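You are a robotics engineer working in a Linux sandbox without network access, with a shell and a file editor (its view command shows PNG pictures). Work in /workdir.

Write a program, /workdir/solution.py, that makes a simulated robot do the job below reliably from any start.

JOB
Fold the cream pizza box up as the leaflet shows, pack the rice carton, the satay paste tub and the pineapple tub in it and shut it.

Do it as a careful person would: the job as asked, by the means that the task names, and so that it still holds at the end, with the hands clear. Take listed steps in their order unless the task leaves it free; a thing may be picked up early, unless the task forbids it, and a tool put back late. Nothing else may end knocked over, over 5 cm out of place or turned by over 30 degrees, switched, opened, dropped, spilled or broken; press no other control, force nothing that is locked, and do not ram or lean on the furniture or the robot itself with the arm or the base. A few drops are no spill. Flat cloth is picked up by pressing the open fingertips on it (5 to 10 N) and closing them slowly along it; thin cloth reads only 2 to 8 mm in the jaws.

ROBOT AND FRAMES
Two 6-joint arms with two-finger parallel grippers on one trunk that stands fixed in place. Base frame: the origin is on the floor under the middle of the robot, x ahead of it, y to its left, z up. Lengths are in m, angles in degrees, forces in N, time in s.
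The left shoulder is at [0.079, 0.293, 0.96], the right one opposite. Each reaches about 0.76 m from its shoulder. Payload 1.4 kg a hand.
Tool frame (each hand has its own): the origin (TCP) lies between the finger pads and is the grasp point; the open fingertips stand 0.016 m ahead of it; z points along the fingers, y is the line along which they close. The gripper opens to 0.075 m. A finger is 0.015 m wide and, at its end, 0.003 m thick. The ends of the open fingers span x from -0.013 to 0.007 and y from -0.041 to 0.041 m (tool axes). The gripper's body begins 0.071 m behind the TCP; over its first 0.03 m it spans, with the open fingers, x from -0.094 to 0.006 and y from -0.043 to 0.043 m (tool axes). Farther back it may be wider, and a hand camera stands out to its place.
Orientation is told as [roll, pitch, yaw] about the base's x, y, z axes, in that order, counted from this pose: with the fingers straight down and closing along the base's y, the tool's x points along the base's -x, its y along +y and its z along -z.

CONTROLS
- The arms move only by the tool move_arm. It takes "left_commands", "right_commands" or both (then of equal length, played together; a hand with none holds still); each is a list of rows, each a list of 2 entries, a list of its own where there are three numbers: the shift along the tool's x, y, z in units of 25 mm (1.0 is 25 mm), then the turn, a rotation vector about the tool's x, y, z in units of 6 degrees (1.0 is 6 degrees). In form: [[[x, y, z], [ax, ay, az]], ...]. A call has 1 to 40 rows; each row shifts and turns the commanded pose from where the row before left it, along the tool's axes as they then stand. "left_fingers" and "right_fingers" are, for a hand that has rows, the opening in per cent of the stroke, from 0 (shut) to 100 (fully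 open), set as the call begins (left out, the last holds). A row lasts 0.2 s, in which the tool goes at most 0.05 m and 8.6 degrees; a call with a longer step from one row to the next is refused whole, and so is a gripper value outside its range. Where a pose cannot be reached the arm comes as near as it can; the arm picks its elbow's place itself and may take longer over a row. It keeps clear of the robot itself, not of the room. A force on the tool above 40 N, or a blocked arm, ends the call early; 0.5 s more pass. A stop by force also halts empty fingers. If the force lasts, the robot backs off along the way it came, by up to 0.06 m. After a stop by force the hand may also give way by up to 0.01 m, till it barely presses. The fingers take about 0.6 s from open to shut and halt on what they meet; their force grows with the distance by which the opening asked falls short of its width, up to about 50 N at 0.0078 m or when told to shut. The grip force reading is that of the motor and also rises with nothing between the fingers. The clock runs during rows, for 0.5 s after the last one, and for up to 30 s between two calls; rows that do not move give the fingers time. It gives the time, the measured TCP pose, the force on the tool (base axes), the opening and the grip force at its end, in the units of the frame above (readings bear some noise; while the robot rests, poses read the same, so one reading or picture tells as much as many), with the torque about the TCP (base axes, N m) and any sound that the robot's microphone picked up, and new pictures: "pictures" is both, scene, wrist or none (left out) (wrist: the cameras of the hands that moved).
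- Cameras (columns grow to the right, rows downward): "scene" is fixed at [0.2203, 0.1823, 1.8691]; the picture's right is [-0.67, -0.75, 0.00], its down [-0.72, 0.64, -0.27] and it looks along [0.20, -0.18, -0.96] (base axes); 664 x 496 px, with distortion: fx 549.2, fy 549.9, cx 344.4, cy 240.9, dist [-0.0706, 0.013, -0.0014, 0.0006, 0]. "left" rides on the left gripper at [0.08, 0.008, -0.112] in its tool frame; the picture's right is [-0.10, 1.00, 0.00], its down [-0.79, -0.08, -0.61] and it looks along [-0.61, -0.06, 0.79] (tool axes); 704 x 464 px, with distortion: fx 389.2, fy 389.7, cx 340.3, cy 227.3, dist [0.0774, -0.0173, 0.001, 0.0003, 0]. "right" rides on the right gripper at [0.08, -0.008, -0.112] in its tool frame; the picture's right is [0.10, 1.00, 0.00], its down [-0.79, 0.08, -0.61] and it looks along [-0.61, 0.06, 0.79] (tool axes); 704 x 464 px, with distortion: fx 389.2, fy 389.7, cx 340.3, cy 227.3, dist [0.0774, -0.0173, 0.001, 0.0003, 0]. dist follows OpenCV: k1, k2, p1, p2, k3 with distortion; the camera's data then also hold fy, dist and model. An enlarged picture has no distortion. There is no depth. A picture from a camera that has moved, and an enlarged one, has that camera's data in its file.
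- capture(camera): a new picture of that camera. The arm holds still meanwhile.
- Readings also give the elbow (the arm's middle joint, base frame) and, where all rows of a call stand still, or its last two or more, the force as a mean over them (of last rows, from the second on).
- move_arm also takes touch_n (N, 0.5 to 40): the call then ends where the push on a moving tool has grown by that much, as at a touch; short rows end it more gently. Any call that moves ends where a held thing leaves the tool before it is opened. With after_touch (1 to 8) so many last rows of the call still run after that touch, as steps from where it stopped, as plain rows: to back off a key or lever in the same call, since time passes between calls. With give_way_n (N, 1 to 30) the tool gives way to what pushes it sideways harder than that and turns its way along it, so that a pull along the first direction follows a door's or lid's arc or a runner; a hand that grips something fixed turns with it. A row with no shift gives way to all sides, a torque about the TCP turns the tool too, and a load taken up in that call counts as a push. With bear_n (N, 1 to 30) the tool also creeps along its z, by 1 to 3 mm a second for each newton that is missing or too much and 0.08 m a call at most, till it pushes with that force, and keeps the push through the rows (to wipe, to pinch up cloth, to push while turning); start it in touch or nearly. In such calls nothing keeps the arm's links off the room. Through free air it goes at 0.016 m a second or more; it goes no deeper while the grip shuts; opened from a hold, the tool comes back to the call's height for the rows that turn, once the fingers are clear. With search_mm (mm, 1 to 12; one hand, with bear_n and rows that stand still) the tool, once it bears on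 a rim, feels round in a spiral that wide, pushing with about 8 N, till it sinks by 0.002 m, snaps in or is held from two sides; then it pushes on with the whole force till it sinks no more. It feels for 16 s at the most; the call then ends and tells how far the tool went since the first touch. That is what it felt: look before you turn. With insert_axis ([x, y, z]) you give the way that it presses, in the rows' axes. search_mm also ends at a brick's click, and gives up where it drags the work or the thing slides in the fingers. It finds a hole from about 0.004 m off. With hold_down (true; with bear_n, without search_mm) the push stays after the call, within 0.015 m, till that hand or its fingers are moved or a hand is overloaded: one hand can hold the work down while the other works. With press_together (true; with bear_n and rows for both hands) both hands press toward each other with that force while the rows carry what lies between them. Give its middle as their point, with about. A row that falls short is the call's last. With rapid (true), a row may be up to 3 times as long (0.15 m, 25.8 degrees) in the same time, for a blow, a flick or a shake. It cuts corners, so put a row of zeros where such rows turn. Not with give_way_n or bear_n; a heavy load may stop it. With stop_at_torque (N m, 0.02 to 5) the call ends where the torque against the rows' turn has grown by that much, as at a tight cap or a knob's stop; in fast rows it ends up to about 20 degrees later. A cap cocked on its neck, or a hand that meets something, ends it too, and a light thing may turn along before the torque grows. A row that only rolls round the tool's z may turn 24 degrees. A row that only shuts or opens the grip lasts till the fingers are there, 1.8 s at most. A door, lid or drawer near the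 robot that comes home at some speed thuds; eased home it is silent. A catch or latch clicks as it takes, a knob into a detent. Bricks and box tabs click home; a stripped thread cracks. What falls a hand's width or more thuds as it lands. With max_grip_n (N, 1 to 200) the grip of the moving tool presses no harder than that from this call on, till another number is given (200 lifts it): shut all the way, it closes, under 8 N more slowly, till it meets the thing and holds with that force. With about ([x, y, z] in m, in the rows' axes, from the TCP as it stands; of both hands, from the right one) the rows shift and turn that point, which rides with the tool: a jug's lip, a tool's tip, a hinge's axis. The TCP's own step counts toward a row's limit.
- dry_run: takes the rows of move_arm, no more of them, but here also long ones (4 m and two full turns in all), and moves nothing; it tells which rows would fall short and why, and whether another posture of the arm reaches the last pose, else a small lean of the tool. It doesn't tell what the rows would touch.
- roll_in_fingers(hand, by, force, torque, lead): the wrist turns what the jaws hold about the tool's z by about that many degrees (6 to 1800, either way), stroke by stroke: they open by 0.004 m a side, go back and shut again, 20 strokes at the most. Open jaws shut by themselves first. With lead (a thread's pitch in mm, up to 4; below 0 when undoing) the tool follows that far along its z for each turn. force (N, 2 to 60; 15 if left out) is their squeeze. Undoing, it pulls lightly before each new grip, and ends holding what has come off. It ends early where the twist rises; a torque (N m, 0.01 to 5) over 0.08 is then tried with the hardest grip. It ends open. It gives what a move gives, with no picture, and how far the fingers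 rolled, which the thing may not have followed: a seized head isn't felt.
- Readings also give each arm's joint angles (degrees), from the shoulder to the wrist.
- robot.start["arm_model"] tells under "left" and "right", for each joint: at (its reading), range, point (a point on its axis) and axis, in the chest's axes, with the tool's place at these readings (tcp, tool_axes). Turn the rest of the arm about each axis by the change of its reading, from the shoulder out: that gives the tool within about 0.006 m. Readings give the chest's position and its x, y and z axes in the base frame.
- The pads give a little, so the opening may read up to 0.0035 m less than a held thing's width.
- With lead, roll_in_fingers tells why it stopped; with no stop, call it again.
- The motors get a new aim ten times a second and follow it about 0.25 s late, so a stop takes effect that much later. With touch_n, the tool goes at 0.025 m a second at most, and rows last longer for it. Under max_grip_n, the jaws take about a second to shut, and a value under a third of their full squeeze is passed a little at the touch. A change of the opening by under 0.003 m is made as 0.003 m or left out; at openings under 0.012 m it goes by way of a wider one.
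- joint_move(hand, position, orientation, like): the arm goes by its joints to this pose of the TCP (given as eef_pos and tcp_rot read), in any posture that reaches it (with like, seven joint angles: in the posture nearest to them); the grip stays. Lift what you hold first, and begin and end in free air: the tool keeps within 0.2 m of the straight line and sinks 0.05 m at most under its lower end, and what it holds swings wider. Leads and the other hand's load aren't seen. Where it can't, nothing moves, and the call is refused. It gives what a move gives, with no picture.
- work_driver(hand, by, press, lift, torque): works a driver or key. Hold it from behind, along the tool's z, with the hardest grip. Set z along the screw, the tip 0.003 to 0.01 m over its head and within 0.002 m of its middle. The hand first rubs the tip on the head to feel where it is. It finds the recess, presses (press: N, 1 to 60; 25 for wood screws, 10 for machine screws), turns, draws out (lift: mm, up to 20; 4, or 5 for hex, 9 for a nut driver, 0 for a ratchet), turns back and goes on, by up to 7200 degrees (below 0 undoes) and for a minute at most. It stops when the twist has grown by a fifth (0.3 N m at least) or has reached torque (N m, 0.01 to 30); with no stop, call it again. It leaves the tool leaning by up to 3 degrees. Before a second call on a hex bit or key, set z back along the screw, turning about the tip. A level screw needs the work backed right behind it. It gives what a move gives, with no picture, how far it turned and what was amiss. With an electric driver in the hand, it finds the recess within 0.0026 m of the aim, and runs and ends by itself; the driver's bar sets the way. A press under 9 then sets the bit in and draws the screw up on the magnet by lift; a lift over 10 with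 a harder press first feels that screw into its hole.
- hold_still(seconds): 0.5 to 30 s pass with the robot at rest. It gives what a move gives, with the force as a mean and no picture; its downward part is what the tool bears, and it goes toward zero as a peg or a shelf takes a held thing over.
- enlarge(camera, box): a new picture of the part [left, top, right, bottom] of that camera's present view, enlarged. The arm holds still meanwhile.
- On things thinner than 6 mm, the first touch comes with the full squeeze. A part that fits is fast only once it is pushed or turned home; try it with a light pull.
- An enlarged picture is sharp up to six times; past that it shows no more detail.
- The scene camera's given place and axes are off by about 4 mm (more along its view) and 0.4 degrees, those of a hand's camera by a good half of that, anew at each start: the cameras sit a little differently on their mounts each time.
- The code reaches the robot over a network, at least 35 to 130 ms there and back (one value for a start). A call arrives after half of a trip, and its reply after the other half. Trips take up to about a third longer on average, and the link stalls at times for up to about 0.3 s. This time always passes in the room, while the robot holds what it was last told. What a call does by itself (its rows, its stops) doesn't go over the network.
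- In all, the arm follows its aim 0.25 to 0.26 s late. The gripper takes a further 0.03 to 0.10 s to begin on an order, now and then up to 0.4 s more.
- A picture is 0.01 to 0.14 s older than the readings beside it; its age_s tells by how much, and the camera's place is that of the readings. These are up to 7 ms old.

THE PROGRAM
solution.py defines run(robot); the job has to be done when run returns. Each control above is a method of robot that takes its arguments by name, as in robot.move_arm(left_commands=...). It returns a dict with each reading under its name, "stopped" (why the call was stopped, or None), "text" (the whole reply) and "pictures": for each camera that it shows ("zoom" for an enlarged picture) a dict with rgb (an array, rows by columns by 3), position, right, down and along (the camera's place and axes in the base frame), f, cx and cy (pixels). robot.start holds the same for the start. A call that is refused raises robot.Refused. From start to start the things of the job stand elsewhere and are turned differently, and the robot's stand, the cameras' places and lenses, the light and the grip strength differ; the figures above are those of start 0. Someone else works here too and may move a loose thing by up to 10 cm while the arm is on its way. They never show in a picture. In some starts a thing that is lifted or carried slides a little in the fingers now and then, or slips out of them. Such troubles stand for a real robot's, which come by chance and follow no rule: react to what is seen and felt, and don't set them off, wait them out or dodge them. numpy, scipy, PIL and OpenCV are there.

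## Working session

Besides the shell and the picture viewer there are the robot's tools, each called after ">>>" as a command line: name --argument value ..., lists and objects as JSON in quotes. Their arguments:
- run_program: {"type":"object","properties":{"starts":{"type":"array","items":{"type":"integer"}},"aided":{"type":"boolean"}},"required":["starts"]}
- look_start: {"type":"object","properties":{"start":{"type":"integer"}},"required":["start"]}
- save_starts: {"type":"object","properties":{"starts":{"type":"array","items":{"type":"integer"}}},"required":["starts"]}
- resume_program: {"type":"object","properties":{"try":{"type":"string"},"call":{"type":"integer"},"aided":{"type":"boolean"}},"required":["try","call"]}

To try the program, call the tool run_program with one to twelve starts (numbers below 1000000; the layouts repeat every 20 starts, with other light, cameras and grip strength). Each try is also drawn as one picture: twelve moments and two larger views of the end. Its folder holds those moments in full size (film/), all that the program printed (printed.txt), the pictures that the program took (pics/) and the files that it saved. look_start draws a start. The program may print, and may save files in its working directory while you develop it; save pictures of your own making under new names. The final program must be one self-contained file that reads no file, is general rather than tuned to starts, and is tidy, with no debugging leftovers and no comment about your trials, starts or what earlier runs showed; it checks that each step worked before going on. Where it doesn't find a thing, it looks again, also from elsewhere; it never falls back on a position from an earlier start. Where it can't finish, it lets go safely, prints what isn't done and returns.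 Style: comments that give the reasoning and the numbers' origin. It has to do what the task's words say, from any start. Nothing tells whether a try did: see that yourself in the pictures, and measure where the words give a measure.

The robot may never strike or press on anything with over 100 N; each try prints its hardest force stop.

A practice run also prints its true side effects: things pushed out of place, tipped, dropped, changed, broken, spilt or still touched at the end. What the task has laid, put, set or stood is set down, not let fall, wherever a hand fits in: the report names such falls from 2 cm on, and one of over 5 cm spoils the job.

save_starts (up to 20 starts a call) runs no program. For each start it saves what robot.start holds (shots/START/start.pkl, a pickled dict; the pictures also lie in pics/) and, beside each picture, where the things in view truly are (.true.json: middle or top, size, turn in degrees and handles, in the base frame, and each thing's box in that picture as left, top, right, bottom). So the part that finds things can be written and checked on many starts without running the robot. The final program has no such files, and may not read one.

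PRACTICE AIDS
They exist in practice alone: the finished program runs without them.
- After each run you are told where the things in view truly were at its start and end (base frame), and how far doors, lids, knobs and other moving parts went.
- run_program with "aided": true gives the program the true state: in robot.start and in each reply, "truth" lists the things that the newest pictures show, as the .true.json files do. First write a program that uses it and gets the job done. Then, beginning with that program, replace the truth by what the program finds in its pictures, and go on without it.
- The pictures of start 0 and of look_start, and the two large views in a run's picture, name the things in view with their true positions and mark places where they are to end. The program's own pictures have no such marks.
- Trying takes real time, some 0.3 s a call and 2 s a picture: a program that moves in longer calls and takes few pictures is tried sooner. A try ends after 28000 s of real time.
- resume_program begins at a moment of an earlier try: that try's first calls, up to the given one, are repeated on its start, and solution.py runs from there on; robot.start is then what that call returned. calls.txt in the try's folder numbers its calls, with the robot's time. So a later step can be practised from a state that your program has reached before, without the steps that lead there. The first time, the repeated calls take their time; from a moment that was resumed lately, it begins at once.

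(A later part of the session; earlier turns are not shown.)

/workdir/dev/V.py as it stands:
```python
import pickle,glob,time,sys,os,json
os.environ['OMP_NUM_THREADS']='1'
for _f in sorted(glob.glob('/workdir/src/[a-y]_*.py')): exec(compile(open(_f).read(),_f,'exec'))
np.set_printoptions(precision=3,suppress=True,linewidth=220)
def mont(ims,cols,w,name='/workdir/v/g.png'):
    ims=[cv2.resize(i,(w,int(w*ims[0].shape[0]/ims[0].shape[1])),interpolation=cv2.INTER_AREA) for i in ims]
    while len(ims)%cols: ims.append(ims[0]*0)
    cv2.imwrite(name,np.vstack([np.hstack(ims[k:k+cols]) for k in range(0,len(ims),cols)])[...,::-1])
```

```bash
cd /workdir; sed -n '41,200p' dev/fake.py | cut -c1-260
```

```text
def calibrate(self,count,rough):
    rim=np.vstack([self.box.at(name, flat[~crease]) for name, (flat, _, crease) in EDGES.items()])
    for arm in self.arms:
        self.rest(arm.other); self.tour(arm,rim,count)
Bench.calibrate=calibrate
def find_blank(self): self.box=Box(Frame(*BLANK[self.n]))
Bench.find_blank=find_blank
def set_room(room,n):
    e,a,b=LAY[n]; a,b=A(a),A(b); d=a-b; T=truth0(n)
    room.edge=Frame(e,0,0); room.leaflet=Frame(*(a+b)/2,np.degrees(np.arctan2(-d[0],d[1]))); room.board=Frame(*BOARD[n])
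    for it,y in zip(room.items,(1,-1,0)):
        t=T.get(it.name)
        if t: it.frame=Frame(*t['centre'][:2],t['yaw'])
        else: it.frame=None
    known=[(it,y) for it,y in zip(room.items,(1,-1,0)) if it.frame and y]
    sg=np.sign(room.board.local(known[0][0].frame.origin)[1])*known[0][1] if known else 1
    for it,y in zip(room.items,(1,-1,0)):
        if not it.frame: it.frame=Frame(*room.board.at(0,86*y*sg,0)[:2],BOARD[n][2])
def find_room(self,views): set_room(self.room,self.n)
Bench.find_room=find_room
Bench.spot=lambda self,item,view,within: True
def track(self,views,box,doubts):
    for s in '+-':
        if any('wing'+s in d for d in doubts):
            fr=[f for f in inspect.stack() if f.function=='fold_wing'][0].frame.f_locals; box=box.bent({'wing'+s:88 if abs(fr['way'].aims[-1].R[:,2]@box.placed('lid')[0][:,0])>.3 else 57}); LOG.append(f'   wing{s} -> {box["wing"+s]} cost {fr["way"].cost:.1f} g
    return box
Bench.track=track
Bench.confirm=lambda self,*a,**k: None
_grip=Arm.grip
def grip(self,opening,*a,**k):
    g=_grip(self,opening,*a,**k); f=inspect.stack()[1]
    if opening==0:
        g={'take_tray':.01,'pinch_card':.002,'pack':.05,'seat_inner_wall':.009}.get(f.function,g); self.rig.robot.r[self.name+'_finger_gap']=g
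        if f.function=='seat_inner_wall': self.rig.clicks+=1
    return g
Arm.grip=grip
Arm.settle=lambda self,*a,**k: self.move(self.aim)
def lead(self,aims,*a,**k):
    for aim in aims: self.move(aim,step=.02); self.rig.robot.t+=.8
    return 0
Arm.lead=lead
_read=Arm.read
Arm.read=lambda self,what: np.zeros(3) if what=='ft_force' else _read(self,what)
VERB=int(os.environ.get('VERB',0))
def timed(name):
    f=globals()[name]
    def g(bench,*a,**k):
        t=time.process_time(); t0=bench.rig.robot.t
        try: return f(bench,*a,**k)
        finally:
            if VERB or name in ('slide','carry','fetch'): LOG.append(f'{name} {(bench.box.frame.place*[1000,1000,1,1]).round().astype(int).tolist()}')
    globals()[name]=g
for nm in 'slide tip_blank raise_side fold_ear rock_tray curl_front lock_front take_tray raise_lid fold_wing fold_flap carry fetch pack shut'.split(): timed(nm)
_print=print
def print(*a): LOG.append('   ! '+' '.join(map(str,a))+' @'+where())
def trial(n,first=0):
    global LOG,B; LOG=[]; r=Fake(n); B=b=Bench(r); b.n=n; t=time.process_time(); res='ok'
    try:
        for st in STAGES:
            t1=time.process_time(); st(b); LOG.append(f'  {st.__name__} t={r.t:.0f} cpu={time.process_time()-t1:.0f}')
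    except Exception as e:
        res=f'FAIL {st.__name__} {type(e).__name__} {e}'
        if not isinstance(e,(Setback,GiveUp)) or VERB: LOG.append(traceback.format_exc()[-350:])
    _print(f'== {n} {res} sim {r.t:.0f} cpu {time.process_time()-t:.0f} calls {r.calls} pics {r.pics}'); _print(';'.join(x.strip() for x in LOG+['   # '+x for x in r.notes[:8]]),flush=True)
if __name__=='__main__' and len(sys.argv)>1:
    for n in sys.argv[1:]: trial(int(n))
```

```bash
cd /workdir; sed -i "s/^Bench.spot=lambda self,item,view,within: True/Bench.spot=lambda self,item,*a: True\nagreement=lambda *a: 1/; s/self.rig.clicks+=1/self.rig.clicks+=2/" dev/fake.py; (timeout 500 python3 dev/fake.py 0 2>&1 | tail -15 | cut -c1-1500)
```

```text
== 0 ok sim 993 cpu 62 calls 528 pics 99
get_bearings t=45 cpu=1;slide [440, 180, -4, 0];lay_out t=116 cpu=3;slide [430, 168, 3, 0];fold_tray t=655 cpu=35;carry [410, 68, 9, 0];carry [410, 42, 55, 10];wing+ -> 88 cost 1.1 grip (25, 0);carry [410, 42, 35, 10];wing- -> 88 cost 1.2 grip (25, 0);carry [410, 68, 9, 0];fold_lid t=873 cpu=17;fill t=935 cpu=5;close t=993 cpu=2
```

```bash
cd /workdir; dev/mk
```

```text
2957 lines
```

>>> run_program --starts '[0,1,4,5,7,10,12,14]' --aided true

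```text
start 0: the program ran to its end; ended at 1179 s after 785 calls; force stops 0; side effects: none; picture: runs/094_start0/film.png
truly, at the start (base frame, m): cream pizza box middle [0.525, 0.201, 0.742], turned 5.0 degrees; rice carton middle [0.539, -0.101, 0.764], turned -34.0 degrees; cream pizza box inside top [0.525, 0.203, 0.743], turned 5.0 degrees; satay paste tub middle [0.441, -0.244, 0.765], turned -34.0 degrees; pineapple tub middle [0.489, -0.174, 0.765], turned -34.0 degrees; cream pizza box left side middle [0.422, 0.191, 0.742], turned to -0.0 degrees (shut 90.0, open 0.0); cream pizza box left front ear middle [0.432, 0.08, 0.742], turned to 0.0 degrees (shut 90.0, open 0.0); cream pizza box left back ear middle [0.412, 0.3, 0.742], turned to -0.0 degrees (shut 90.0, open 0.0); cream pizza box front wall middle [0.535, 0.092, 0.742], turned to -0.0 degrees (shut 90.0, open 0.0); cream pizza box back wall middle [0.515, 0.31, 0.742], turned to -0.0 degrees (shut 90.0, open 0.0); cream pizza box wall top middle [0.538, 0.066, 0.742], turned to 0.0 degrees (shut 90.0, open 0.0); cream pizza box left lid wing middle [0.411, 0.408, 0.741], turned to 0.0 degrees (shut 90.0, open 0.0); cream pizza box inner wall middle [0.54, 0.041, 0.742], turned to 0.0 degrees (shut 90.0, open 0.0); cream pizza box lid middle [0.506, 0.413, 0.741], turned to 0.0 degrees (shut 90.0, open 0.0); cream pizza box right side middle [0.629, 0.211, 0.742], turned to -0.0 degrees (shut 90.0, open 0.0); cream pizza box right front ear middle [0.639, 0.099, 0.742], turned to 0.0 degrees (shut 90.0, open 0.0)
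truly, at the end (base frame, m): cream pizza box middle [0.424, 0.208, 0.741], turned 1.0 degrees; rice carton middle [0.539, -0.101, 0.764], turned -34.0 degrees; cream pizza box inside top [0.424, 0.21, 0.743], turned 1.0 degrees; cream pizza box left back ear middle [0.364, 0.29, 0.767], turned to 90.7 degrees (shut 90.0, open 0.0); cream pizza box left side middle [0.34, 0.207, 0.764], turned to 82.3 degrees (shut 90.0, open 0.0); cream pizza box inner wall middle [0.426, 0.102, 0.809], turned to 1.4 degrees (shut 90.0, open 0.0); cream pizza box back wall middle [0.423, 0.318, 0.742], turned to 1.5 degrees (shut 90.0, open 0.0); cream pizza box wall top middle [0.426, 0.099, 0.783], turned to 38.0 degrees (shut 90.0, open 0.0); cream pizza box right back ear middle [0.482, 0.292, 0.767], turned to 90.4 degrees (shut 90.0, open 0.0); cream pizza box left front ear middle [0.37, 0.124, 0.768], turned to 90.2 degrees (shut 90.0, open 0.0); cream pizza box front wall middle [0.426, 0.11, 0.761], turned to 58.4 degrees (shut 90.0, open 0.0); cream pizza box right side middle [0.509, 0.21, 0.764], turned to 82.3 degrees (shut 90.0, open 0.0); cream pizza box left lid wing middle [0.327, 0.423, 0.743], turned to 0.9 degrees (shut 90.0, open 0.0); cream pizza box right front ear middle [0.482, 0.127, 0.768], turned to 91.9 degrees (shut 90.0, open 0.0); cream pizza box lid middle [0.421, 0.422, 0.743], turned to -1.4 degrees (shut 90.0, open 0.0); rice kit board middle [0.489, -0.174, 0.744], turned -34.0 degrees
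truly, parts that move: cream pizza box left side turns from 90 (shut) to 0 (open) degrees: -0 at the start, -0 to 141.7 on the way, 82.3 at the end; cream pizza box left front ear turns from 90 (shut) to 0 (open) degrees: 0 at the start, -15.1 to 154.1 on the way, 90.2 at the end; cream pizza box left back ear turns from 90 (shut) to 0 (open) degrees: -0 at the start, -15 to 155.5 on the way, 90.7 at the end; cream pizza box front wall turns from 90 (shut) to 0 (open) degrees: -0 at the start, -0 to 101.7 on the way, 58.4 at the end; cream pizza box back wall turns from 90 (shut) to 0 (open) degrees: -0 at the start, -0.1 to 17.2 on the way, 1.5 at the end; cream pizza box wall top turns from 90 (shut) to 0 (open) degrees: 0 at the start, 0 to 68.8 on the way, 38 at the end; cream pizza box left lid wing turns from 90 (shut) to 0 (open) degrees: 0 at the start, 0 to 1.5 on the way, 0.9 at the end; cream pizza box inner wall turns from 90 (shut) to 0 (open) degrees: 0 at the start, 0 to 13.5 on the way, 1.4 at the end
folding the side-: stopped in row 1 (right hand): the arm was blocked (hand on something outside); the commanded pose is now the measured one
folding the side-: stopped in row 1 (right hand): the arm was blocked (hand on something outside); the commanded pose is now the measured one
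locking the front wall: the box has been moved

start 1: the program ran to its end; ended at 997 s after 622 calls; force stops 0; side effects: kit box lid is still touched; kit box left dust is still touched; picture: runs/094_start1/film.png
truly, at the start (base frame, m): cream pizza box middle [0.347, 0.187, 0.742], turned 35.0 degrees; rice carton middle [0.445, -0.191, 0.764], turned -127.0 degrees; cream pizza box inside top [0.346, 0.188, 0.743], turned 35.0 degrees; satay paste tub middle [0.308, -0.086, 0.765], turned -127.0 degrees; pineapple tub middle [0.375, -0.138, 0.765], turned -127.0 degrees; rice kit board middle [0.375, -0.138, 0.744], turned -127.0 degrees; cream pizza box left side middle [0.261, 0.128, 0.742], turned to -0.0 degrees (shut 90.0, open 0.0); cream pizza box left back ear middle [0.2, 0.218, 0.742], turned to -0.0 degrees (shut 90.0, open 0.0); cream pizza box back wall middle [0.285, 0.277, 0.742], turned to -0.0 degrees (shut 90.0, open 0.0); cream pizza box left front ear middle [0.325, 0.036, 0.742], turned to 0.0 degrees (shut 90.0, open 0.0); cream pizza box front wall middle [0.409, 0.097, 0.742], turned to -0.0 degrees (shut 90.0, open 0.0); cream pizza box wall top middle [0.424, 0.076, 0.742], turned to 0.0 degrees (shut 90.0, open 0.0); cream pizza box right side middle [0.433, 0.246, 0.742], turned to -0.0 degrees (shut 90.0, open 0.0); cream pizza box inner wall middle [0.438, 0.055, 0.742], turned to 0.0 degrees (shut 90.0, open 0.0); cream pizza box right back ear middle [0.371, 0.336, 0.742], turned to -0.0 degrees (shut 90.0, open 0.0); cream pizza box right front ear middle [0.496, 0.154, 0.742], turned to -0.0 degrees (shut 90.0, open 0.0)
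truly, at the end (base frame, m): cream pizza box middle [0.354, 0.158, 0.782], turned 36.0 degrees; rice carton middle [0.445, -0.191, 0.764], turned -127.0 degrees; cream pizza box inside top [0.354, 0.16, 0.784], turned 36.0 degrees; satay paste tub middle [0.308, -0.086, 0.765], turned -127.0 degrees; pineapple tub middle [0.375, -0.138, 0.765], turned -127.0 degrees; cream pizza box lid flap middle [0.19, 0.416, 0.847], turned to 0.4 degrees (shut 90.0, open 0.0); cream pizza box lid middle [0.242, 0.334, 0.826], turned to 0.1 degrees (shut 90.0, open 0.0); cream pizza box right lid wing middle [0.313, 0.39, 0.8], turned to 0.9 degrees (shut 90.0, open 0.0); cream pizza box left lid wing middle [0.168, 0.283, 0.854], turned to 1.3 degrees (shut 90.0, open 0.0); cream pizza box back wall middle [0.297, 0.248, 0.804], turned to 0.8 degrees (shut 90.0, open 0.0); cream pizza box right back ear middle [0.367, 0.261, 0.806], turned to 89.4 degrees (shut 90.0, open 0.0); cream pizza box left back ear middle [0.27, 0.189, 0.846], turned to 91.3 degrees (shut 90.0, open 0.0); cream pizza box right side middle [0.429, 0.207, 0.778], turned to 78.6 degrees (shut 90.0, open 0.0); cream pizza box left side middle [0.293, 0.107, 0.828], turned to 69.4 degrees (shut 90.0, open 0.0); cream pizza box right front ear middle [0.456, 0.118, 0.774], turned to 79.6 degrees (shut 90.0, open 0.0); cream pizza box left front ear middle [0.365, 0.046, 0.811], turned to 72.0 degrees (shut 90.0, open 0.0)
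truly, parts that move: cream pizza box left side turns from 90 (shut) to 0 (open) degrees: -0 at the start, -0 to 143.4 on the way, 69.4 at the end; cream pizza box left back ear turns from 90 (shut) to 0 (open) degrees: -0 at the start, -20.1 to 156.9 on the way, 91.3 at the end; cream pizza box back wall turns from 90 (shut) to 0 (open) degrees: -0 at the start, -0.1 to 17.6 on the way, 0.8 at the end; cream pizza box left front ear turns from 90 (shut) to 0 (open) degrees: 0 at the start, -20.1 to 154.5 on the way, 72 at the end; cream pizza box front wall turns from 90 (shut) to 0 (open) degrees: -0 at the start, -10.7 to 49.8 on the way, 22.9 at the end; cream pizza box wall top turns from 90 (shut) to 0 (open) degrees: 0 at the start, 0 to 4.3 on the way, 1 at the end; cream pizza box right side turns from 90 (shut) to 0 (open) degrees: -0 at the start, -0 to 142.1 on the way, 78.6 at the end; cream pizza box inner wall turns from 90 (shut) to 0 (open) degrees: 0 at the start, 0 to 4.8 on the way, 1.1 at the end
folding the side+: stopped in row 10 (right hand): the arm was blocked (hand on something outside); the commanded pose is now the measured one
folding the side-: stopped in row 11 (right hand): the arm was blocked (hand on something outside); the commanded pose is now the measured one
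folding the front: stopped in row 23 (right hand): the arm was blocked; the commanded pose is now the measured one

start 4: the program ran to its end; ended at 1354 s after 874 calls; force stops 0; side effects: none; picture: runs/094_start4/film.png
truly, at the start (base frame, m): cream pizza box middle [0.346, 0.159, 0.742], turned -25.0 degrees; rice carton middle [0.408, -0.165, 0.764], turned -75.0 degrees; cream pizza box inside top [0.346, 0.16, 0.743], turned -25.0 degrees; satay paste tub middle [0.241, -0.21, 0.765], turned -75.0 degrees; pineapple tub middle [0.323, -0.188, 0.765], turned -75.0 degrees; cream pizza box front wall middle [0.3, 0.059, 0.742], turned to -0.0 degrees (shut 90.0, open 0.0); cream pizza box wall top middle [0.29, 0.036, 0.742], turned to 0.0 degrees (shut 90.0, open 0.0); cream pizza box inner wall middle [0.279, 0.013, 0.742], turned to 0.0 degrees (shut 90.0, open 0.0); cream pizza box left front ear middle [0.205, 0.1, 0.742], turned to 0.0 degrees (shut 90.0, open 0.0); rice kit board middle [0.323, -0.188, 0.744], turned -75.0 degrees; cream pizza box left side middle [0.251, 0.202, 0.742], turned to -0.0 degrees (shut 90.0, open 0.0); cream pizza box right front ear middle [0.394, 0.014, 0.742], turned to 0.0 degrees (shut 90.0, open 0.0); cream pizza box right side middle [0.441, 0.116, 0.742], turned to -0.0 degrees (shut 90.0, open 0.0); cream pizza box back wall middle [0.391, 0.258, 0.742], turned to -0.0 degrees (shut 90.0, open 0.0); cream pizza box left back ear middle [0.296, 0.301, 0.742], turned to -0.0 degrees (shut 90.0, open 0.0); cream pizza box right back ear middle [0.485, 0.215, 0.742], turned to -0.0 degrees (shut 90.0, open 0.0)
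truly, at the end (base frame, m): cream pizza box middle [0.386, 0.056, 0.741], turned 17.0 degrees; cream pizza box inside top [0.386, 0.058, 0.743], turned 17.0 degrees; cream pizza box back wall middle [0.361, 0.14, 0.764], turned to 88.0 degrees (shut 90.0, open 0.0); cream pizza box right back ear middle [0.416, 0.152, 0.764], turned to 91.2 degrees (shut 90.0, open 0.0); cream pizza box lid middle [0.384, 0.062, 0.784], turned to 94.0 degrees (shut 90.0, open 0.0); cream pizza box left lid wing middle [0.311, 0.037, 0.766], turned to 88.7 degrees (shut 90.0, open 0.0); cream pizza box left side middle [0.309, 0.032, 0.764], turned to 90.7 degrees (shut 90.0, open 0.0); cream pizza box right lid wing middle [0.459, 0.083, 0.766], turned to 88.2 degrees (shut 90.0, open 0.0)
truly, parts that move: cream pizza box front wall turns from 90 (shut) to 0 (open) degrees: -0 at the start, -0.2 to 91.5 on the way, 89.4 at the end; cream pizza box wall top turns from 90 (shut) to 0 (open) degrees: 0 at the start, 0 to 98.5 on the way, 83.6 at the end; cream pizza box inner wall turns from 90 (shut) to 0 (open) degrees: 0 at the start, 0 to 108.6 on the way, 95.4 at the end; cream pizza box left front ear turns from 90 (shut) to 0 (open) degrees: 0 at the start, -76.8 to 133 on the way, 89.6 at the end; cream pizza box left side turns from 90 (shut) to 0 (open) degrees: -0 at the start, -0 to 160.3 on the way, 90.7 at the end; cream pizza box right front ear turns from 90 (shut) to 0 (open) degrees: 0 at the start, -9.1 to 148.8 on the way, 89.6 at the end; cream pizza box right side turns from 90 (shut) to 0 (open) degrees: -0 at the start, -0 to 138.5 on the way, 89.5 at the end; cream pizza box back wall turns from 90 (shut) to 0 (open) degrees: -0 at the start, -0.2 to 90.6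 on the way, 88 at the end
folding the side+: an arm fell short of its way

start 5: the program ran to its end; ended at 99 s after 50 calls; force stops 0; side effects: none; picture: runs/094_start5/film.png
truly, at the start (base frame, m): cream pizza box middle [0.455, 0.017, 0.742], turned 31.0 degrees; rice carton middle [0.569, -0.232, 0.764], turned -66.0 degrees; cream pizza box inside top [0.454, 0.018, 0.743], turned 31.0 degrees; satay paste tub middle [0.411, -0.302, 0.765], turned -66.0 degrees; pineapple tub middle [0.488, -0.268, 0.765], turned -66.0 degrees; cream pizza box left back ear middle [0.31, 0.057, 0.742], turned to -0.0 degrees (shut 90.0, open 0.0); cream pizza box left lid wing middle [0.264, 0.154, 0.741], turned to 0.0 degrees (shut 90.0, open 0.0); cream pizza box left side middle [0.366, -0.036, 0.742], turned to -0.0 degrees (shut 90.0, open 0.0); cream pizza box back wall middle [0.399, 0.111, 0.742], turned to -0.0 degrees (shut 90.0, open 0.0); cream pizza box lid middle [0.346, 0.2, 0.741], turned to 0.0 degrees (shut 90.0, open 0.0); cream pizza box left front ear middle [0.423, -0.132, 0.742], turned to -0.0 degrees (shut 90.0, open 0.0); rice kit board middle [0.488, -0.268, 0.744], turned -66.0 degrees; cream pizza box lid flap middle [0.295, 0.286, 0.741], turned to -0.0 degrees (shut 90.0, open 0.0); cream pizza box right back ear middle [0.489, 0.164, 0.742], turned to -0.0 degrees (shut 90.0, open 0.0); cream pizza box right lid wing middle [0.426, 0.251, 0.741], turned to 0.0 degrees (shut 90.0, open 0.0); cream pizza box front wall middle [0.511, -0.077, 0.742], turned to -0.0 degrees (shut 90.0, open 0.0)
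truly, at the end (base frame, m): cream pizza box middle [0.455, 0.017, 0.742], turned 31.0 degrees; rice carton middle [0.569, -0.232, 0.764], turned -66.0 degrees; cream pizza box inside top [0.454, 0.018, 0.743], turned 31.0 degrees; satay paste tub middle [0.411, -0.302, 0.765], turned -66.0 degrees; pineapple tub middle [0.488, -0.268, 0.765], turned -66.0 degrees; cream pizza box left back ear middle [0.31, 0.057, 0.742], turned to -0.0 degrees (shut 90.0, open 0.0); cream pizza box left front ear middle [0.423, -0.132, 0.742], turned to -0.0 degrees (shut 90.0, open 0.0); cream pizza box left lid wing middle [0.264, 0.154, 0.741], turned to 0.0 degrees (shut 90.0, open 0.0); cream pizza box left side middle [0.366, -0.036, 0.742], turned to -0.0 degrees (shut 90.0, open 0.0); cream pizza box back wall middle [0.399, 0.111, 0.742], turned to -0.0 degrees (shut 90.0, open 0.0); cream pizza box lid middle [0.346, 0.2, 0.741], turned to 0.0 degrees (shut 90.0, open 0.0); rice kit board middle [0.488, -0.268, 0.744], turned -66.0 degrees; cream pizza box front wall middle [0.511, -0.077, 0.742], turned to -0.0 degrees (shut 90.0, open 0.0); cream pizza box wall top middle [0.525, -0.099, 0.742], turned to 0.0 degrees (shut 90.0, open 0.0); cream pizza box inner wall middle [0.538, -0.121, 0.742], turned to 0.0 degrees (shut 90.0, open 0.0); cream pizza box lid flap middle [0.295, 0.286, 0.741], turned to -0.0 degrees (shut 90.0, open 0.0)
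truly, parts that move: cream pizza box left back ear turns from 90 (shut) to 0 (open) degrees: -0 at the start, -0 to -0 on the way, -0 at the end; cream pizza box left lid wing turns from 90 (shut) to 0 (open) degrees: 0 at the start, 0 to 0 on the way, 0 at the end; cream pizza box left side turns from 90 (shut) to 0 (open) degrees: -0 at the start, -0 to -0 on the way, -0 at the end; cream pizza box back wall turns from 90 (shut) to 0 (open) degrees: -0 at the start, -0 to -0 on the way, -0 at the end; cream pizza box lid turns from 90 (shut) to 0 (open) degrees: 0 at the start, 0 to 0 on the way, 0 at the end; cream pizza box left front ear turns from 90 (shut) to 0 (open) degrees: -0 at the start, -0 to -0 on the way, -0 at the end; cream pizza box lid flap turns from 90 (shut) to 0 (open) degrees: -0 at the start, -0 to -0 on the way, -0 at the end; cream pizza box right back ear turns from 90 (shut) to 0 (open) degrees: -0 at the start, -0 to -0 on the way, -0 at the end

start 7: the program ran to its end; ended at 1796 s after 1218 calls; force stops 0; side effects: none; picture: runs/094_start7/film.png
truly, at the start (base frame, m): cream pizza box middle [0.481, 0.209, 0.742], turned 27.0 degrees; rice carton middle [0.487, -0.199, 0.764], turned -138.0 degrees; cream pizza box inside top [0.48, 0.21, 0.743], turned 27.0 degrees; satay paste tub middle [0.371, -0.071, 0.765], turned -138.0 degrees; pineapple tub middle [0.428, -0.134, 0.765], turned -138.0 degrees; rice kit board middle [0.428, -0.134, 0.744], turned -138.0 degrees; cream pizza box left back ear middle [0.339, 0.259, 0.742], turned to -0.0 degrees (shut 90.0, open 0.0); cream pizza box left side middle [0.388, 0.162, 0.742], turned to -0.0 degrees (shut 90.0, open 0.0); cream pizza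 box left front ear middle [0.439, 0.062, 0.742], turned to -0.0 degrees (shut 90.0, open 0.0); cream pizza box left lid wing middle [0.3, 0.359, 0.741], turned to 0.0 degrees (shut 90.0, open 0.0); cream pizza box back wall middle [0.432, 0.306, 0.742], turned to -0.0 degrees (shut 90.0, open 0.0); cream pizza box lid middle [0.385, 0.399, 0.741], turned to 0.0 degrees (shut 90.0, open 0.0); cream pizza box front wall middle [0.53, 0.111, 0.742], turned to -0.0 degrees (shut 90.0, open 0.0); cream pizza box inner wall middle [0.553, 0.065, 0.742], turned to 0.0 degrees (shut 90.0, open 0.0); cream pizza box wall top middle [0.542, 0.088, 0.742], turned to 0.0 degrees (shut 90.0, open 0.0); cream pizza box right back ear middle [0.525, 0.353, 0.742], turned to -0.0 degrees (shut 90.0, open 0.0)
truly, at the end (base frame, m): cream pizza box middle [0.395, 0.121, 0.741], turned 8.0 degrees; cream pizza box inside top [0.395, 0.123, 0.743], turned 8.0 degrees; cream pizza box left back ear middle [0.328, 0.196, 0.764], turned to 90.6 degrees (shut 90.0, open 0.0); cream pizza box back wall middle [0.383, 0.208, 0.764], turned to 87.3 degrees (shut 90.0, open 0.0); rice kit board middle [0.428, -0.134, 0.744], turned -138.0 degrees; cream pizza box right back ear middle [0.439, 0.212, 0.764], turned to 90.4 degrees (shut 90.0, open 0.0); cream pizza box left lid wing middle [0.318, 0.115, 0.768], turned to 88.1 degrees (shut 90.0, open 0.0); cream pizza box left side middle [0.315, 0.11, 0.764], turned to 90.4 degrees (shut 90.0, open 0.0); cream pizza box lid middle [0.394, 0.128, 0.786], turned to 93.1 degrees (shut 90.0, open 0.0)
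truly, parts that move: cream pizza box left back ear turns from 90 (shut) to 0 (open) degrees: -0 at the start, -77 to 157.9 on the way, 90.6 at the end; cream pizza box left side turns from 90 (shut) to 0 (open) degrees: -0 at the start, -0 to 160.4 on the way, 90.4 at the end; cream pizza box left front ear turns from 90 (shut) to 0 (open) degrees: -0 at the start, -77.1 to 152.6 on the way, 89.6 at the end; cream pizza box left lid wing turns from 90 (shut) to 0 (open) degrees: 0 at the start, 0 to 162.8 on the way, 88.1 at the end; cream pizza box back wall turns from 90 (shut) to 0 (open) degrees: -0 at the start, -0.1 to 90.6 on the way, 87.3 at the end; cream pizza box lid turns from 90 (shut) to 0 (open) degrees: 0 at the start, -3.8 to 93.1 on the way, 93.1 at the end; cream pizza box front wall turns from 90 (shut) to 0 (open) degrees: -0 at the start, -0 to 91.4 on the way, 89.4 at the end; cream pizza box inner wall turns from 90 (shut) to 0 (open) degrees: 0 at the start, 0 to 111.2 on the way, 96.1 at the end
laying the blank out: stopped in row 1 (right hand): the arm was blocked (hand on something outside); the commanded pose is now the measured one
folding the side+: an arm fell short of its way
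folding the side-: stopped in row 1 (right hand): the arm was blocked (hand on something outside); the commanded pose is now the measured one
folding the flap: an arm fell short of its way

start 10: the program ran to its end; ended at 1349 s after 902 calls; force stops 0; side effects: none; picture: runs/094_start10/film.png
truly, at the start (base frame, m): cream pizza box middle [0.329, 0.077, 0.742], turned 18.0 degrees; rice carton middle [0.454, -0.315, 0.764], turned -145.0 degrees; cream pizza box inside top [0.328, 0.078, 0.743], turned 18.0 degrees; satay paste tub middle [0.355, -0.173, 0.765], turned -145.0 degrees; pineapple tub middle [0.404, -0.243, 0.765], turned -145.0 degrees; cream pizza box left side middle [0.23, 0.044, 0.742], turned to -0.0 degrees (shut 90.0, open 0.0); cream pizza box left front ear middle [0.265, -0.062, 0.742], turned to -0.0 degrees (shut 90.0, open 0.0); cream pizza box front wall middle [0.363, -0.027, 0.742], turned to -0.0 degrees (shut 90.0, open 0.0); rice kit board middle [0.404, -0.243, 0.744], turned -145.0 degrees; cream pizza box wall top middle [0.371, -0.052, 0.742], turned to 0.0 degrees (shut 90.0, open 0.0); cream pizza box inner wall middle [0.379, -0.076, 0.742], turned to 0.0 degrees (shut 90.0, open 0.0); cream pizza box left back ear middle [0.196, 0.147, 0.742], turned to -0.0 degrees (shut 90.0, open 0.0); cream pizza box back wall middle [0.294, 0.18, 0.742], turned to -0.0 degrees (shut 90.0, open 0.0); cream pizza box right side middle [0.428, 0.109, 0.742], turned to -0.0 degrees (shut 90.0, open 0.0); cream pizza box right front ear middle [0.462, 0.003, 0.742], turned to -0.0 degrees (shut 90.0, open 0.0); cream pizza box right back ear middle [0.393, 0.212, 0.742], turned to -0.0 degrees (shut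 90.0, open 0.0)
truly, at the end (base frame, m): cream pizza box middle [0.379, 0.049, 0.741], turned 9.0 degrees; cream pizza box inside top [0.379, 0.051, 0.743], turned 9.0 degrees; rice kit board middle [0.404, -0.243, 0.744], turned -145.0 degrees; cream pizza box left front ear middle [0.341, -0.042, 0.764], turned to 89.6 degrees (shut 90.0, open 0.0)
truly, parts that move: cream pizza box left side turns from 90 (shut) to 0 (open) degrees: -0 at the start, -0 to 159.3 on the way, 90.5 at the end; cream pizza box left front ear turns from 90 (shut) to 0 (open) degrees: -0 at the start, -73.1 to 134.9 on the way, 89.6 at the end; cream pizza box front wall turns from 90 (shut) to 0 (open) degrees: -0 at the start, -1.5 to 95.1 on the way, 89.4 at the end; cream pizza box wall top turns from 90 (shut) to 0 (open) degrees: 0 at the start, 0 to 98.2 on the way, 82.1 at the end; cream pizza box inner wall turns from 90 (shut) to 0 (open) degrees: 0 at the start, 0 to 110.5 on the way, 96.9 at the end; cream pizza box left back ear turns from 90 (shut) to 0 (open) degrees: -0 at the start, -73.1 to 153.6 on the way, 89.4 at the end; cream pizza box back wall turns from 90 (shut) to 0 (open) degrees: -0 at the start, -0.1 to 90.6 on the way, 87.3 at the end; cream pizza box right side turns from 90 (shut) to 0 (open) degrees: -0 at the start, -0 to 137.9 on the way, 89.5 at the end
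packing the pineapple tub: the pineapple tub is not between the fingers

start 12: the program ran to its end; ended at 1254 s after 853 calls; force stops 0; side effects: none; picture: runs/094_start12/film.png
truly, at the start (base frame, m): cream pizza box middle [0.405, 0.131, 0.742], turned 32.0 degrees; rice carton middle [0.486, -0.267, 0.764], turned 157.0 degrees; cream pizza box inside top [0.404, 0.133, 0.743], turned 32.0 degrees; satay paste tub middle [0.552, -0.108, 0.765], turned 157.0 degrees; pineapple tub middle [0.52, -0.186, 0.765], turned 157.0 degrees; cream pizza box left back ear middle [0.259, 0.169, 0.742], turned to -0.0 degrees (shut 90.0, open 0.0); cream pizza box left side middle [0.316, 0.077, 0.742], turned to -0.0 degrees (shut 90.0, open 0.0); rice kit board middle [0.52, -0.186, 0.744], turned 157.0 degrees; cream pizza box left front ear middle [0.375, -0.018, 0.742], turned to -0.0 degrees (shut 90.0, open 0.0); cream pizza box back wall middle [0.347, 0.224, 0.742], turned to -0.0 degrees (shut 90.0, open 0.0); cream pizza box left lid wing middle [0.211, 0.266, 0.741], turned to 0.0 degrees (shut 90.0, open 0.0); cream pizza box lid middle [0.293, 0.313, 0.741], turned to 0.0 degrees (shut 90.0, open 0.0); cream pizza box front wall middle [0.462, 0.038, 0.742], turned to -0.0 degrees (shut 90.0, open 0.0); cream pizza box inner wall middle [0.49, -0.005, 0.742], turned to 0.0 degrees (shut 90.0, open 0.0); cream pizza box wall top middle [0.476, 0.017, 0.742], turned to 0.0 degrees (shut 90.0, open 0.0); cream pizza box right back ear middle [0.436, 0.278, 0.742], turned to -0.0 degrees (shut 90.0, open 0.0)
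truly, at the end (base frame, m): cream pizza box middle [0.402, 0.054, 0.741], turned 7.0 degrees; rice kit board middle [0.52, -0.186, 0.744], turned 157.0 degrees; cream pizza box left back ear middle [0.336, 0.128, 0.764], turned to 92.7 degrees (shut 90.0, open 0.0); cream pizza box left front ear middle [0.361, -0.036, 0.764], turned to 89.6 degrees (shut 90.0, open 0.0)
truly, parts that move: cream pizza box left back ear turns from 90 (shut) to 0 (open) degrees: -0 at the start, -33.8 to 147.8 on the way, 92.7 at the end; cream pizza box left side turns from 90 (shut) to 0 (open) degrees: -0 at the start, -0.1 to 148.2 on the way, 89.5 at the end; cream pizza box left front ear turns from 90 (shut) to 0 (open) degrees: -0 at the start, -33.9 to 155.9 on the way, 89.6 at the end; cream pizza box back wall turns from 90 (shut) to 0 (open) degrees: -0 at the start, -0.1 to 90.7 on the way, 90.6 at the end; cream pizza box left lid wing turns from 90 (shut) to 0 (open) degrees: 0 at the start, 0 to 160.3 on the way, 87.6 at the end; cream pizza box lid turns from 90 (shut) to 0 (open) degrees: 0 at the start, -1.7 to 92.1 on the way, 91.7 at the end; cream pizza box front wall turns from 90 (shut) to 0 (open) degrees: -0 at the start, -0 to 96.9 on the way, 89.4 at the end; cream pizza box inner wall turns from 90 (shut) to 0 (open) degrees: 0 at the start, 0 to 110.4 on the way, 95.9 at the end

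start 14: the program ran to its end; ended at 1244 s after 808 calls; force stops 0; side effects: none; picture: runs/094_start14/film.png
truly, at the start (base frame, m): cream pizza box middle [0.385, 0.036, 0.742], turned -4.0 degrees; rice carton middle [0.541, -0.269, 0.764], turned -99.0 degrees; cream pizza box inside top [0.385, 0.038, 0.743], turned -4.0 degrees; satay paste tub middle [0.37, -0.243, 0.765], turned -99.0 degrees; pineapple tub middle [0.454, -0.256, 0.765], turned -99.0 degrees; cream pizza box left side middle [0.281, 0.043, 0.742], turned to -0.0 degrees (shut 90.0, open 0.0); cream pizza box left back ear middle [0.288, 0.151, 0.742], turned to -0.0 degrees (shut 90.0, open 0.0); rice kit board middle [0.454, -0.256, 0.744], turned -99.0 degrees; cream pizza box back wall middle [0.392, 0.145, 0.742], turned to -0.0 degrees (shut 90.0, open 0.0); cream pizza box inner wall middle [0.374, -0.124, 0.742], turned to 0.0 degrees (shut 90.0, open 0.0); cream pizza box wall top middle [0.376, -0.099, 0.742], turned to 0.0 degrees (shut 90.0, open 0.0); cream pizza box left front ear middle [0.274, -0.069, 0.742], turned to -0.0 degrees (shut 90.0, open 0.0); cream pizza box front wall middle [0.377, -0.073, 0.742], turned to -0.0 degrees (shut 90.0, open 0.0); cream pizza box right side middle [0.489, 0.029, 0.742], turned to -0.0 degrees (shut 90.0, open 0.0); cream pizza box left lid wing middle [0.305, 0.258, 0.741], turned to 0.0 degrees (shut 90.0, open 0.0); cream pizza box right back ear middle [0.496, 0.137, 0.742], turned to -0.0 degrees (shut 90.0, open 0.0)
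truly, at the end (base frame, m): cream pizza box middle [0.386, 0.057, 0.741], turned 9.0 degrees; cream pizza box inside top [0.386, 0.059, 0.743], turned 9.0 degrees; rice kit board middle [0.454, -0.256, 0.744], turned -99.0 degrees; cream pizza box left back ear middle [0.318, 0.13, 0.764], turned to 90.7 degrees (shut 90.0, open 0.0); cream pizza box back wall middle [0.373, 0.143, 0.764], turned to 87.6 degrees (shut 90.0, open 0.0); cream pizza box lid middle [0.385, 0.064, 0.785], turned to 93.6 degrees (shut 90.0, open 0.0); cream pizza box left lid wing middle [0.309, 0.049, 0.767], turned to 88.1 degrees (shut 90.0, open 0.0); cream pizza box left side middle [0.305, 0.045, 0.764], turned to 89.5 degrees (shut 90.0, open 0.0); cream pizza box left front ear middle [0.346, -0.034, 0.764], turned to 89.6 degrees (shut 90.0, open 0.0)
truly, parts that move: cream pizza box left side turns from 90 (shut) to 0 (open) degrees: -0 at the start, -0 to 148.1 on the way, 89.5 at the end; cream pizza box left back ear turns from 90 (shut) to 0 (open) degrees: -0 at the start, -33.1 to 154.7 on the way, 90.7 at the end; cream pizza box back wall turns from 90 (shut) to 0 (open) degrees: -0 at the start, -0 to 90.6 on the way, 87.6 at the end; cream pizza box inner wall turns from 90 (shut) to 0 (open) degrees: 0 at the start, 0 to 108.3 on the way, 97.5 at the end; cream pizza box wall top turns from 90 (shut) to 0 (open) degrees: 0 at the start, 0 to 98.6 on the way, 81.5 at the end; cream pizza box left front ear turns from 90 (shut) to 0 (open) degrees: -0 at the start, -33.1 to 155.9 on the way, 89.6 at the end; cream pizza box front wall turns from 90 (shut) to 0 (open) degrees: -0 at the start, -0 to 96.7 on the way, 89.4 at the end; cream pizza box right side turns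 from 90 (shut) to 0 (open) degrees: -0 at the start, -0 to 140 on the way, 89.5 at the end
folding the side+: an arm fell short of its way
```

```bash
cd /workdir; cp -r src bak/src_094; for s in 0 1 4 5 7 10 12 14; do echo "== $s"; grep -E '!!|END|Error|GiveUp' runs/094_start$s/log.txt | cut -c1-230; done; cat dev/lg; cat runs/094_start5/log.txt | cut -c1-250 | tail -22
```

```text
== 0
[267 473] !! folding the side-: stopped in row 1 (right hand): the arm was blocked (hand on something outside); the commanded pose is now the measured one
[302 523] !! folding the side-: stopped in row 1 (right hand): the arm was blocked (hand on something outside); the commanded pose is now the measured one
[738 1113] !! locking the front wall: the box has been moved
    raise GiveUp(what)
<run_path>.GiveUp: locking the front wall
[785 1178] END real 1134 cpu 157 mem 349 true [0.419 0.213 1.401 0.   ] F58 T38 B2 s-82 fe-90 be-91 s+82 fe+92 be+90
== 1
[266 448] !! folding the side+: stopped in row 10 (right hand): the arm was blocked (hand on something outside); the commanded pose is now the measured one
[337 527] !! folding the side-: stopped in row 11 (right hand): the arm was blocked (hand on something outside); the commanded pose is now the measured one
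[583 880] !! folding the front: stopped in row 23 (right hand): the arm was blocked; the commanded pose is now the measured one
    raise GiveUp('finding the box')
<run_path>.GiveUp: finding the box
[622 997] END real 1043 cpu 202 mem 344 true [ 0.344  0.179 39.803 21.   ] F23 s-69 fe-72 be-91 s+79 fe+80 be+89
== 4
[143 282] !! folding the side+: an arm fell short of its way
[874 1354] END real 1361 cpu 174 mem 351 true [ 0.386  0.054 16.142  0.   ] F89 T84 I95 B88 L94 fl86 s-91 fe-90 be-90 w-89 s+90 fe+90 be+91 w+88
== 5
    raise GiveUp('finding the ' + item.name)
<run_path>.GiveUp: finding the pineapple tub
[50 99] END real 124 cpu 26 mem 360 true [ 0.453  0.016 30.615  0.   ] 
== 7
[55 105] !! laying the blank out: stopped in row 1 (right hand): the arm was blocked (hand on something outside); the commanded pose is now the measured one
[150 274] !! folding the side+: an arm fell short of its way
[334 542] !! folding the side-: stopped in row 1 (right hand): the arm was blocked (hand on something outside); the commanded pose is now the measured one
[1011 1494] !! folding the flap: an arm fell short of its way
[1218 1796] END real 1811 cpu 242 mem 365 true [0.382 0.119 7.417 0.   ] F89 T83 I96 B87 L93 fl86 s-90 fe-90 be-91 w-88 s+90 fe+90 be+90 w+89
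== 10
[807 1209] !! packing the pineapple tub: the pineapple tub is not between the fingers
[902 1349] END real 1323 cpu 167 mem 348 true [0.384 0.05  8.536 0.   ] F89 T82 I97 B87 L93 fl87 s-90 fe-90 be-89 w-88 s+90 fe+90 be+90 w+88
== 12
[853 1254] END real 1265 cpu 170 mem 348 true [0.389 0.054 8.563 0.   ] F89 T83 I96 B91 L92 fl88 s-90 fe-90 be-93 w-88 s+90 fe+90 be+94 w+88
== 14
[91 189] !! folding the side+: an arm fell short of its way
[808 1244] END real 1231 cpu 162 mem 348 true [0.386 0.057 9.307 0.   ] F89 T82 I98 B88 L94 fl86 s-90 fe-90 be-91 w-88 s+90 fe+90 be+92 w+88
#!/usr/bin/env python3
# lg RUN [from call] : compact log (only changed angles)
import sys,glob,re
for d in sorted(glob.glob(f'/workdir/runs/{sys.argv[1]}*')):
    print('=====',d.split('/')[-1]); last={}; line=''; c0=int(sys.argv[2]) if len(sys.argv)>2 else 0; c=0
    for l in open(d+'/log.txt'):
        l=l.rstrip(); m=re.match(r'\[(\d+) (\d+)\]\s*(.*)',l)
        if m: c=int(m.group(1))
        if not m:
            if c>=c0 and '^^' not in l and 'File' in l or 'Error' in l or 'GiveUp' in l or 'Setback' in l or 'NoWay' in l: print('   ',l.strip()[:150])
            continue
        if m.group(3).startswith('. '): continue
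        b=re.sub(r'\s+',' ',m.group(3)).replace('[ ','[').replace(' ]',']')
        t=re.match(r'true \[([^\]]*)\](.*?)(\| .*)?$',b)
        if t:
            p=[float(x) for x in t.group(1).split()]; now={k:int(v) for k,v in re.findall(r'(s[-+]|fe[-+]|be[-+]|w[-+]|fl|[FTIBL])(-?\d+)',t.group(2))}
            b=f'-> {p[0]*1000:.0f},{p[1]*1000:.0f},{p[2]:.0f}'+(f',{p[3]:.0f}' if p[3] else '')+' '+' '.join(f'{k}{now.get(k,0)}' for k in {**last,**now} if abs(now.get(k,0)-last.get(k,0))>=3)+' '+re.sub(r' cpu.*','',t.group(3) or '')
            last={k:(now.get(k,0) if abs(now.get(k,0)-last.get(k,0))>=3 else last.get(k,0)) for k in {**last,**now}}
            if c>=c0: print(' ',b.strip(),end='')
        elif c>=c0 and not b.startswith('STAGE'): print(f'\n[{c} {m.group(2)}]',re.sub(r' mem \d+$','',b).replace('hand out of reach, approached as far as the arm can','short').replace('; the commanded pose is now the measured one','')[:200],end='')
    print()
    insist(bench, 'finding the blank and what lies round it', step)
    ~~~~~~^^^^^^^^^^^^^^^^^^^^^^^^^^^^^^^^^^^^^^^^^^^^^^^^^^^^^^^^^
  File "solution.py", line 2715, in insist
    step()
    ~~~~^^
  File "solution.py", line 2732, in step
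    bench.find_room(bench.calibrate(6, True))
    ~~~~~~~~~~~~~~~^^^^^^^^^^^^^^^^^^^^^^^^^^
  File "solution.py", line 2891, in find_room
    _room(self,views); r=self.room; log('room edge',r.edge.place,'leaflet',r.leaflet.place,'board',r.board.place,[i.frame and i.frame.place for i in r.items],'true',[true_item(i.name) and true_item(i.name).place for i in r.items])
    ~~~~~^^^^^^^^^^^^
  File "solution.py", line 1491, in find_room
    self.find(item)
    ~~~~~~~~~^^^^^^
  File "solution.py", line 2923, in find
    if not CHEAT: return _find(self,item)
                         ~~~~~^^^^^^^^^^^
  File "solution.py", line 1522, in find
    raise GiveUp('finding the ' + item.name)
<run_path>.GiveUp: finding the pineapple tub

[50 99] END real 124 cpu 26 mem 360 true [ 0.453  0.016 30.615  0.   ] 
```

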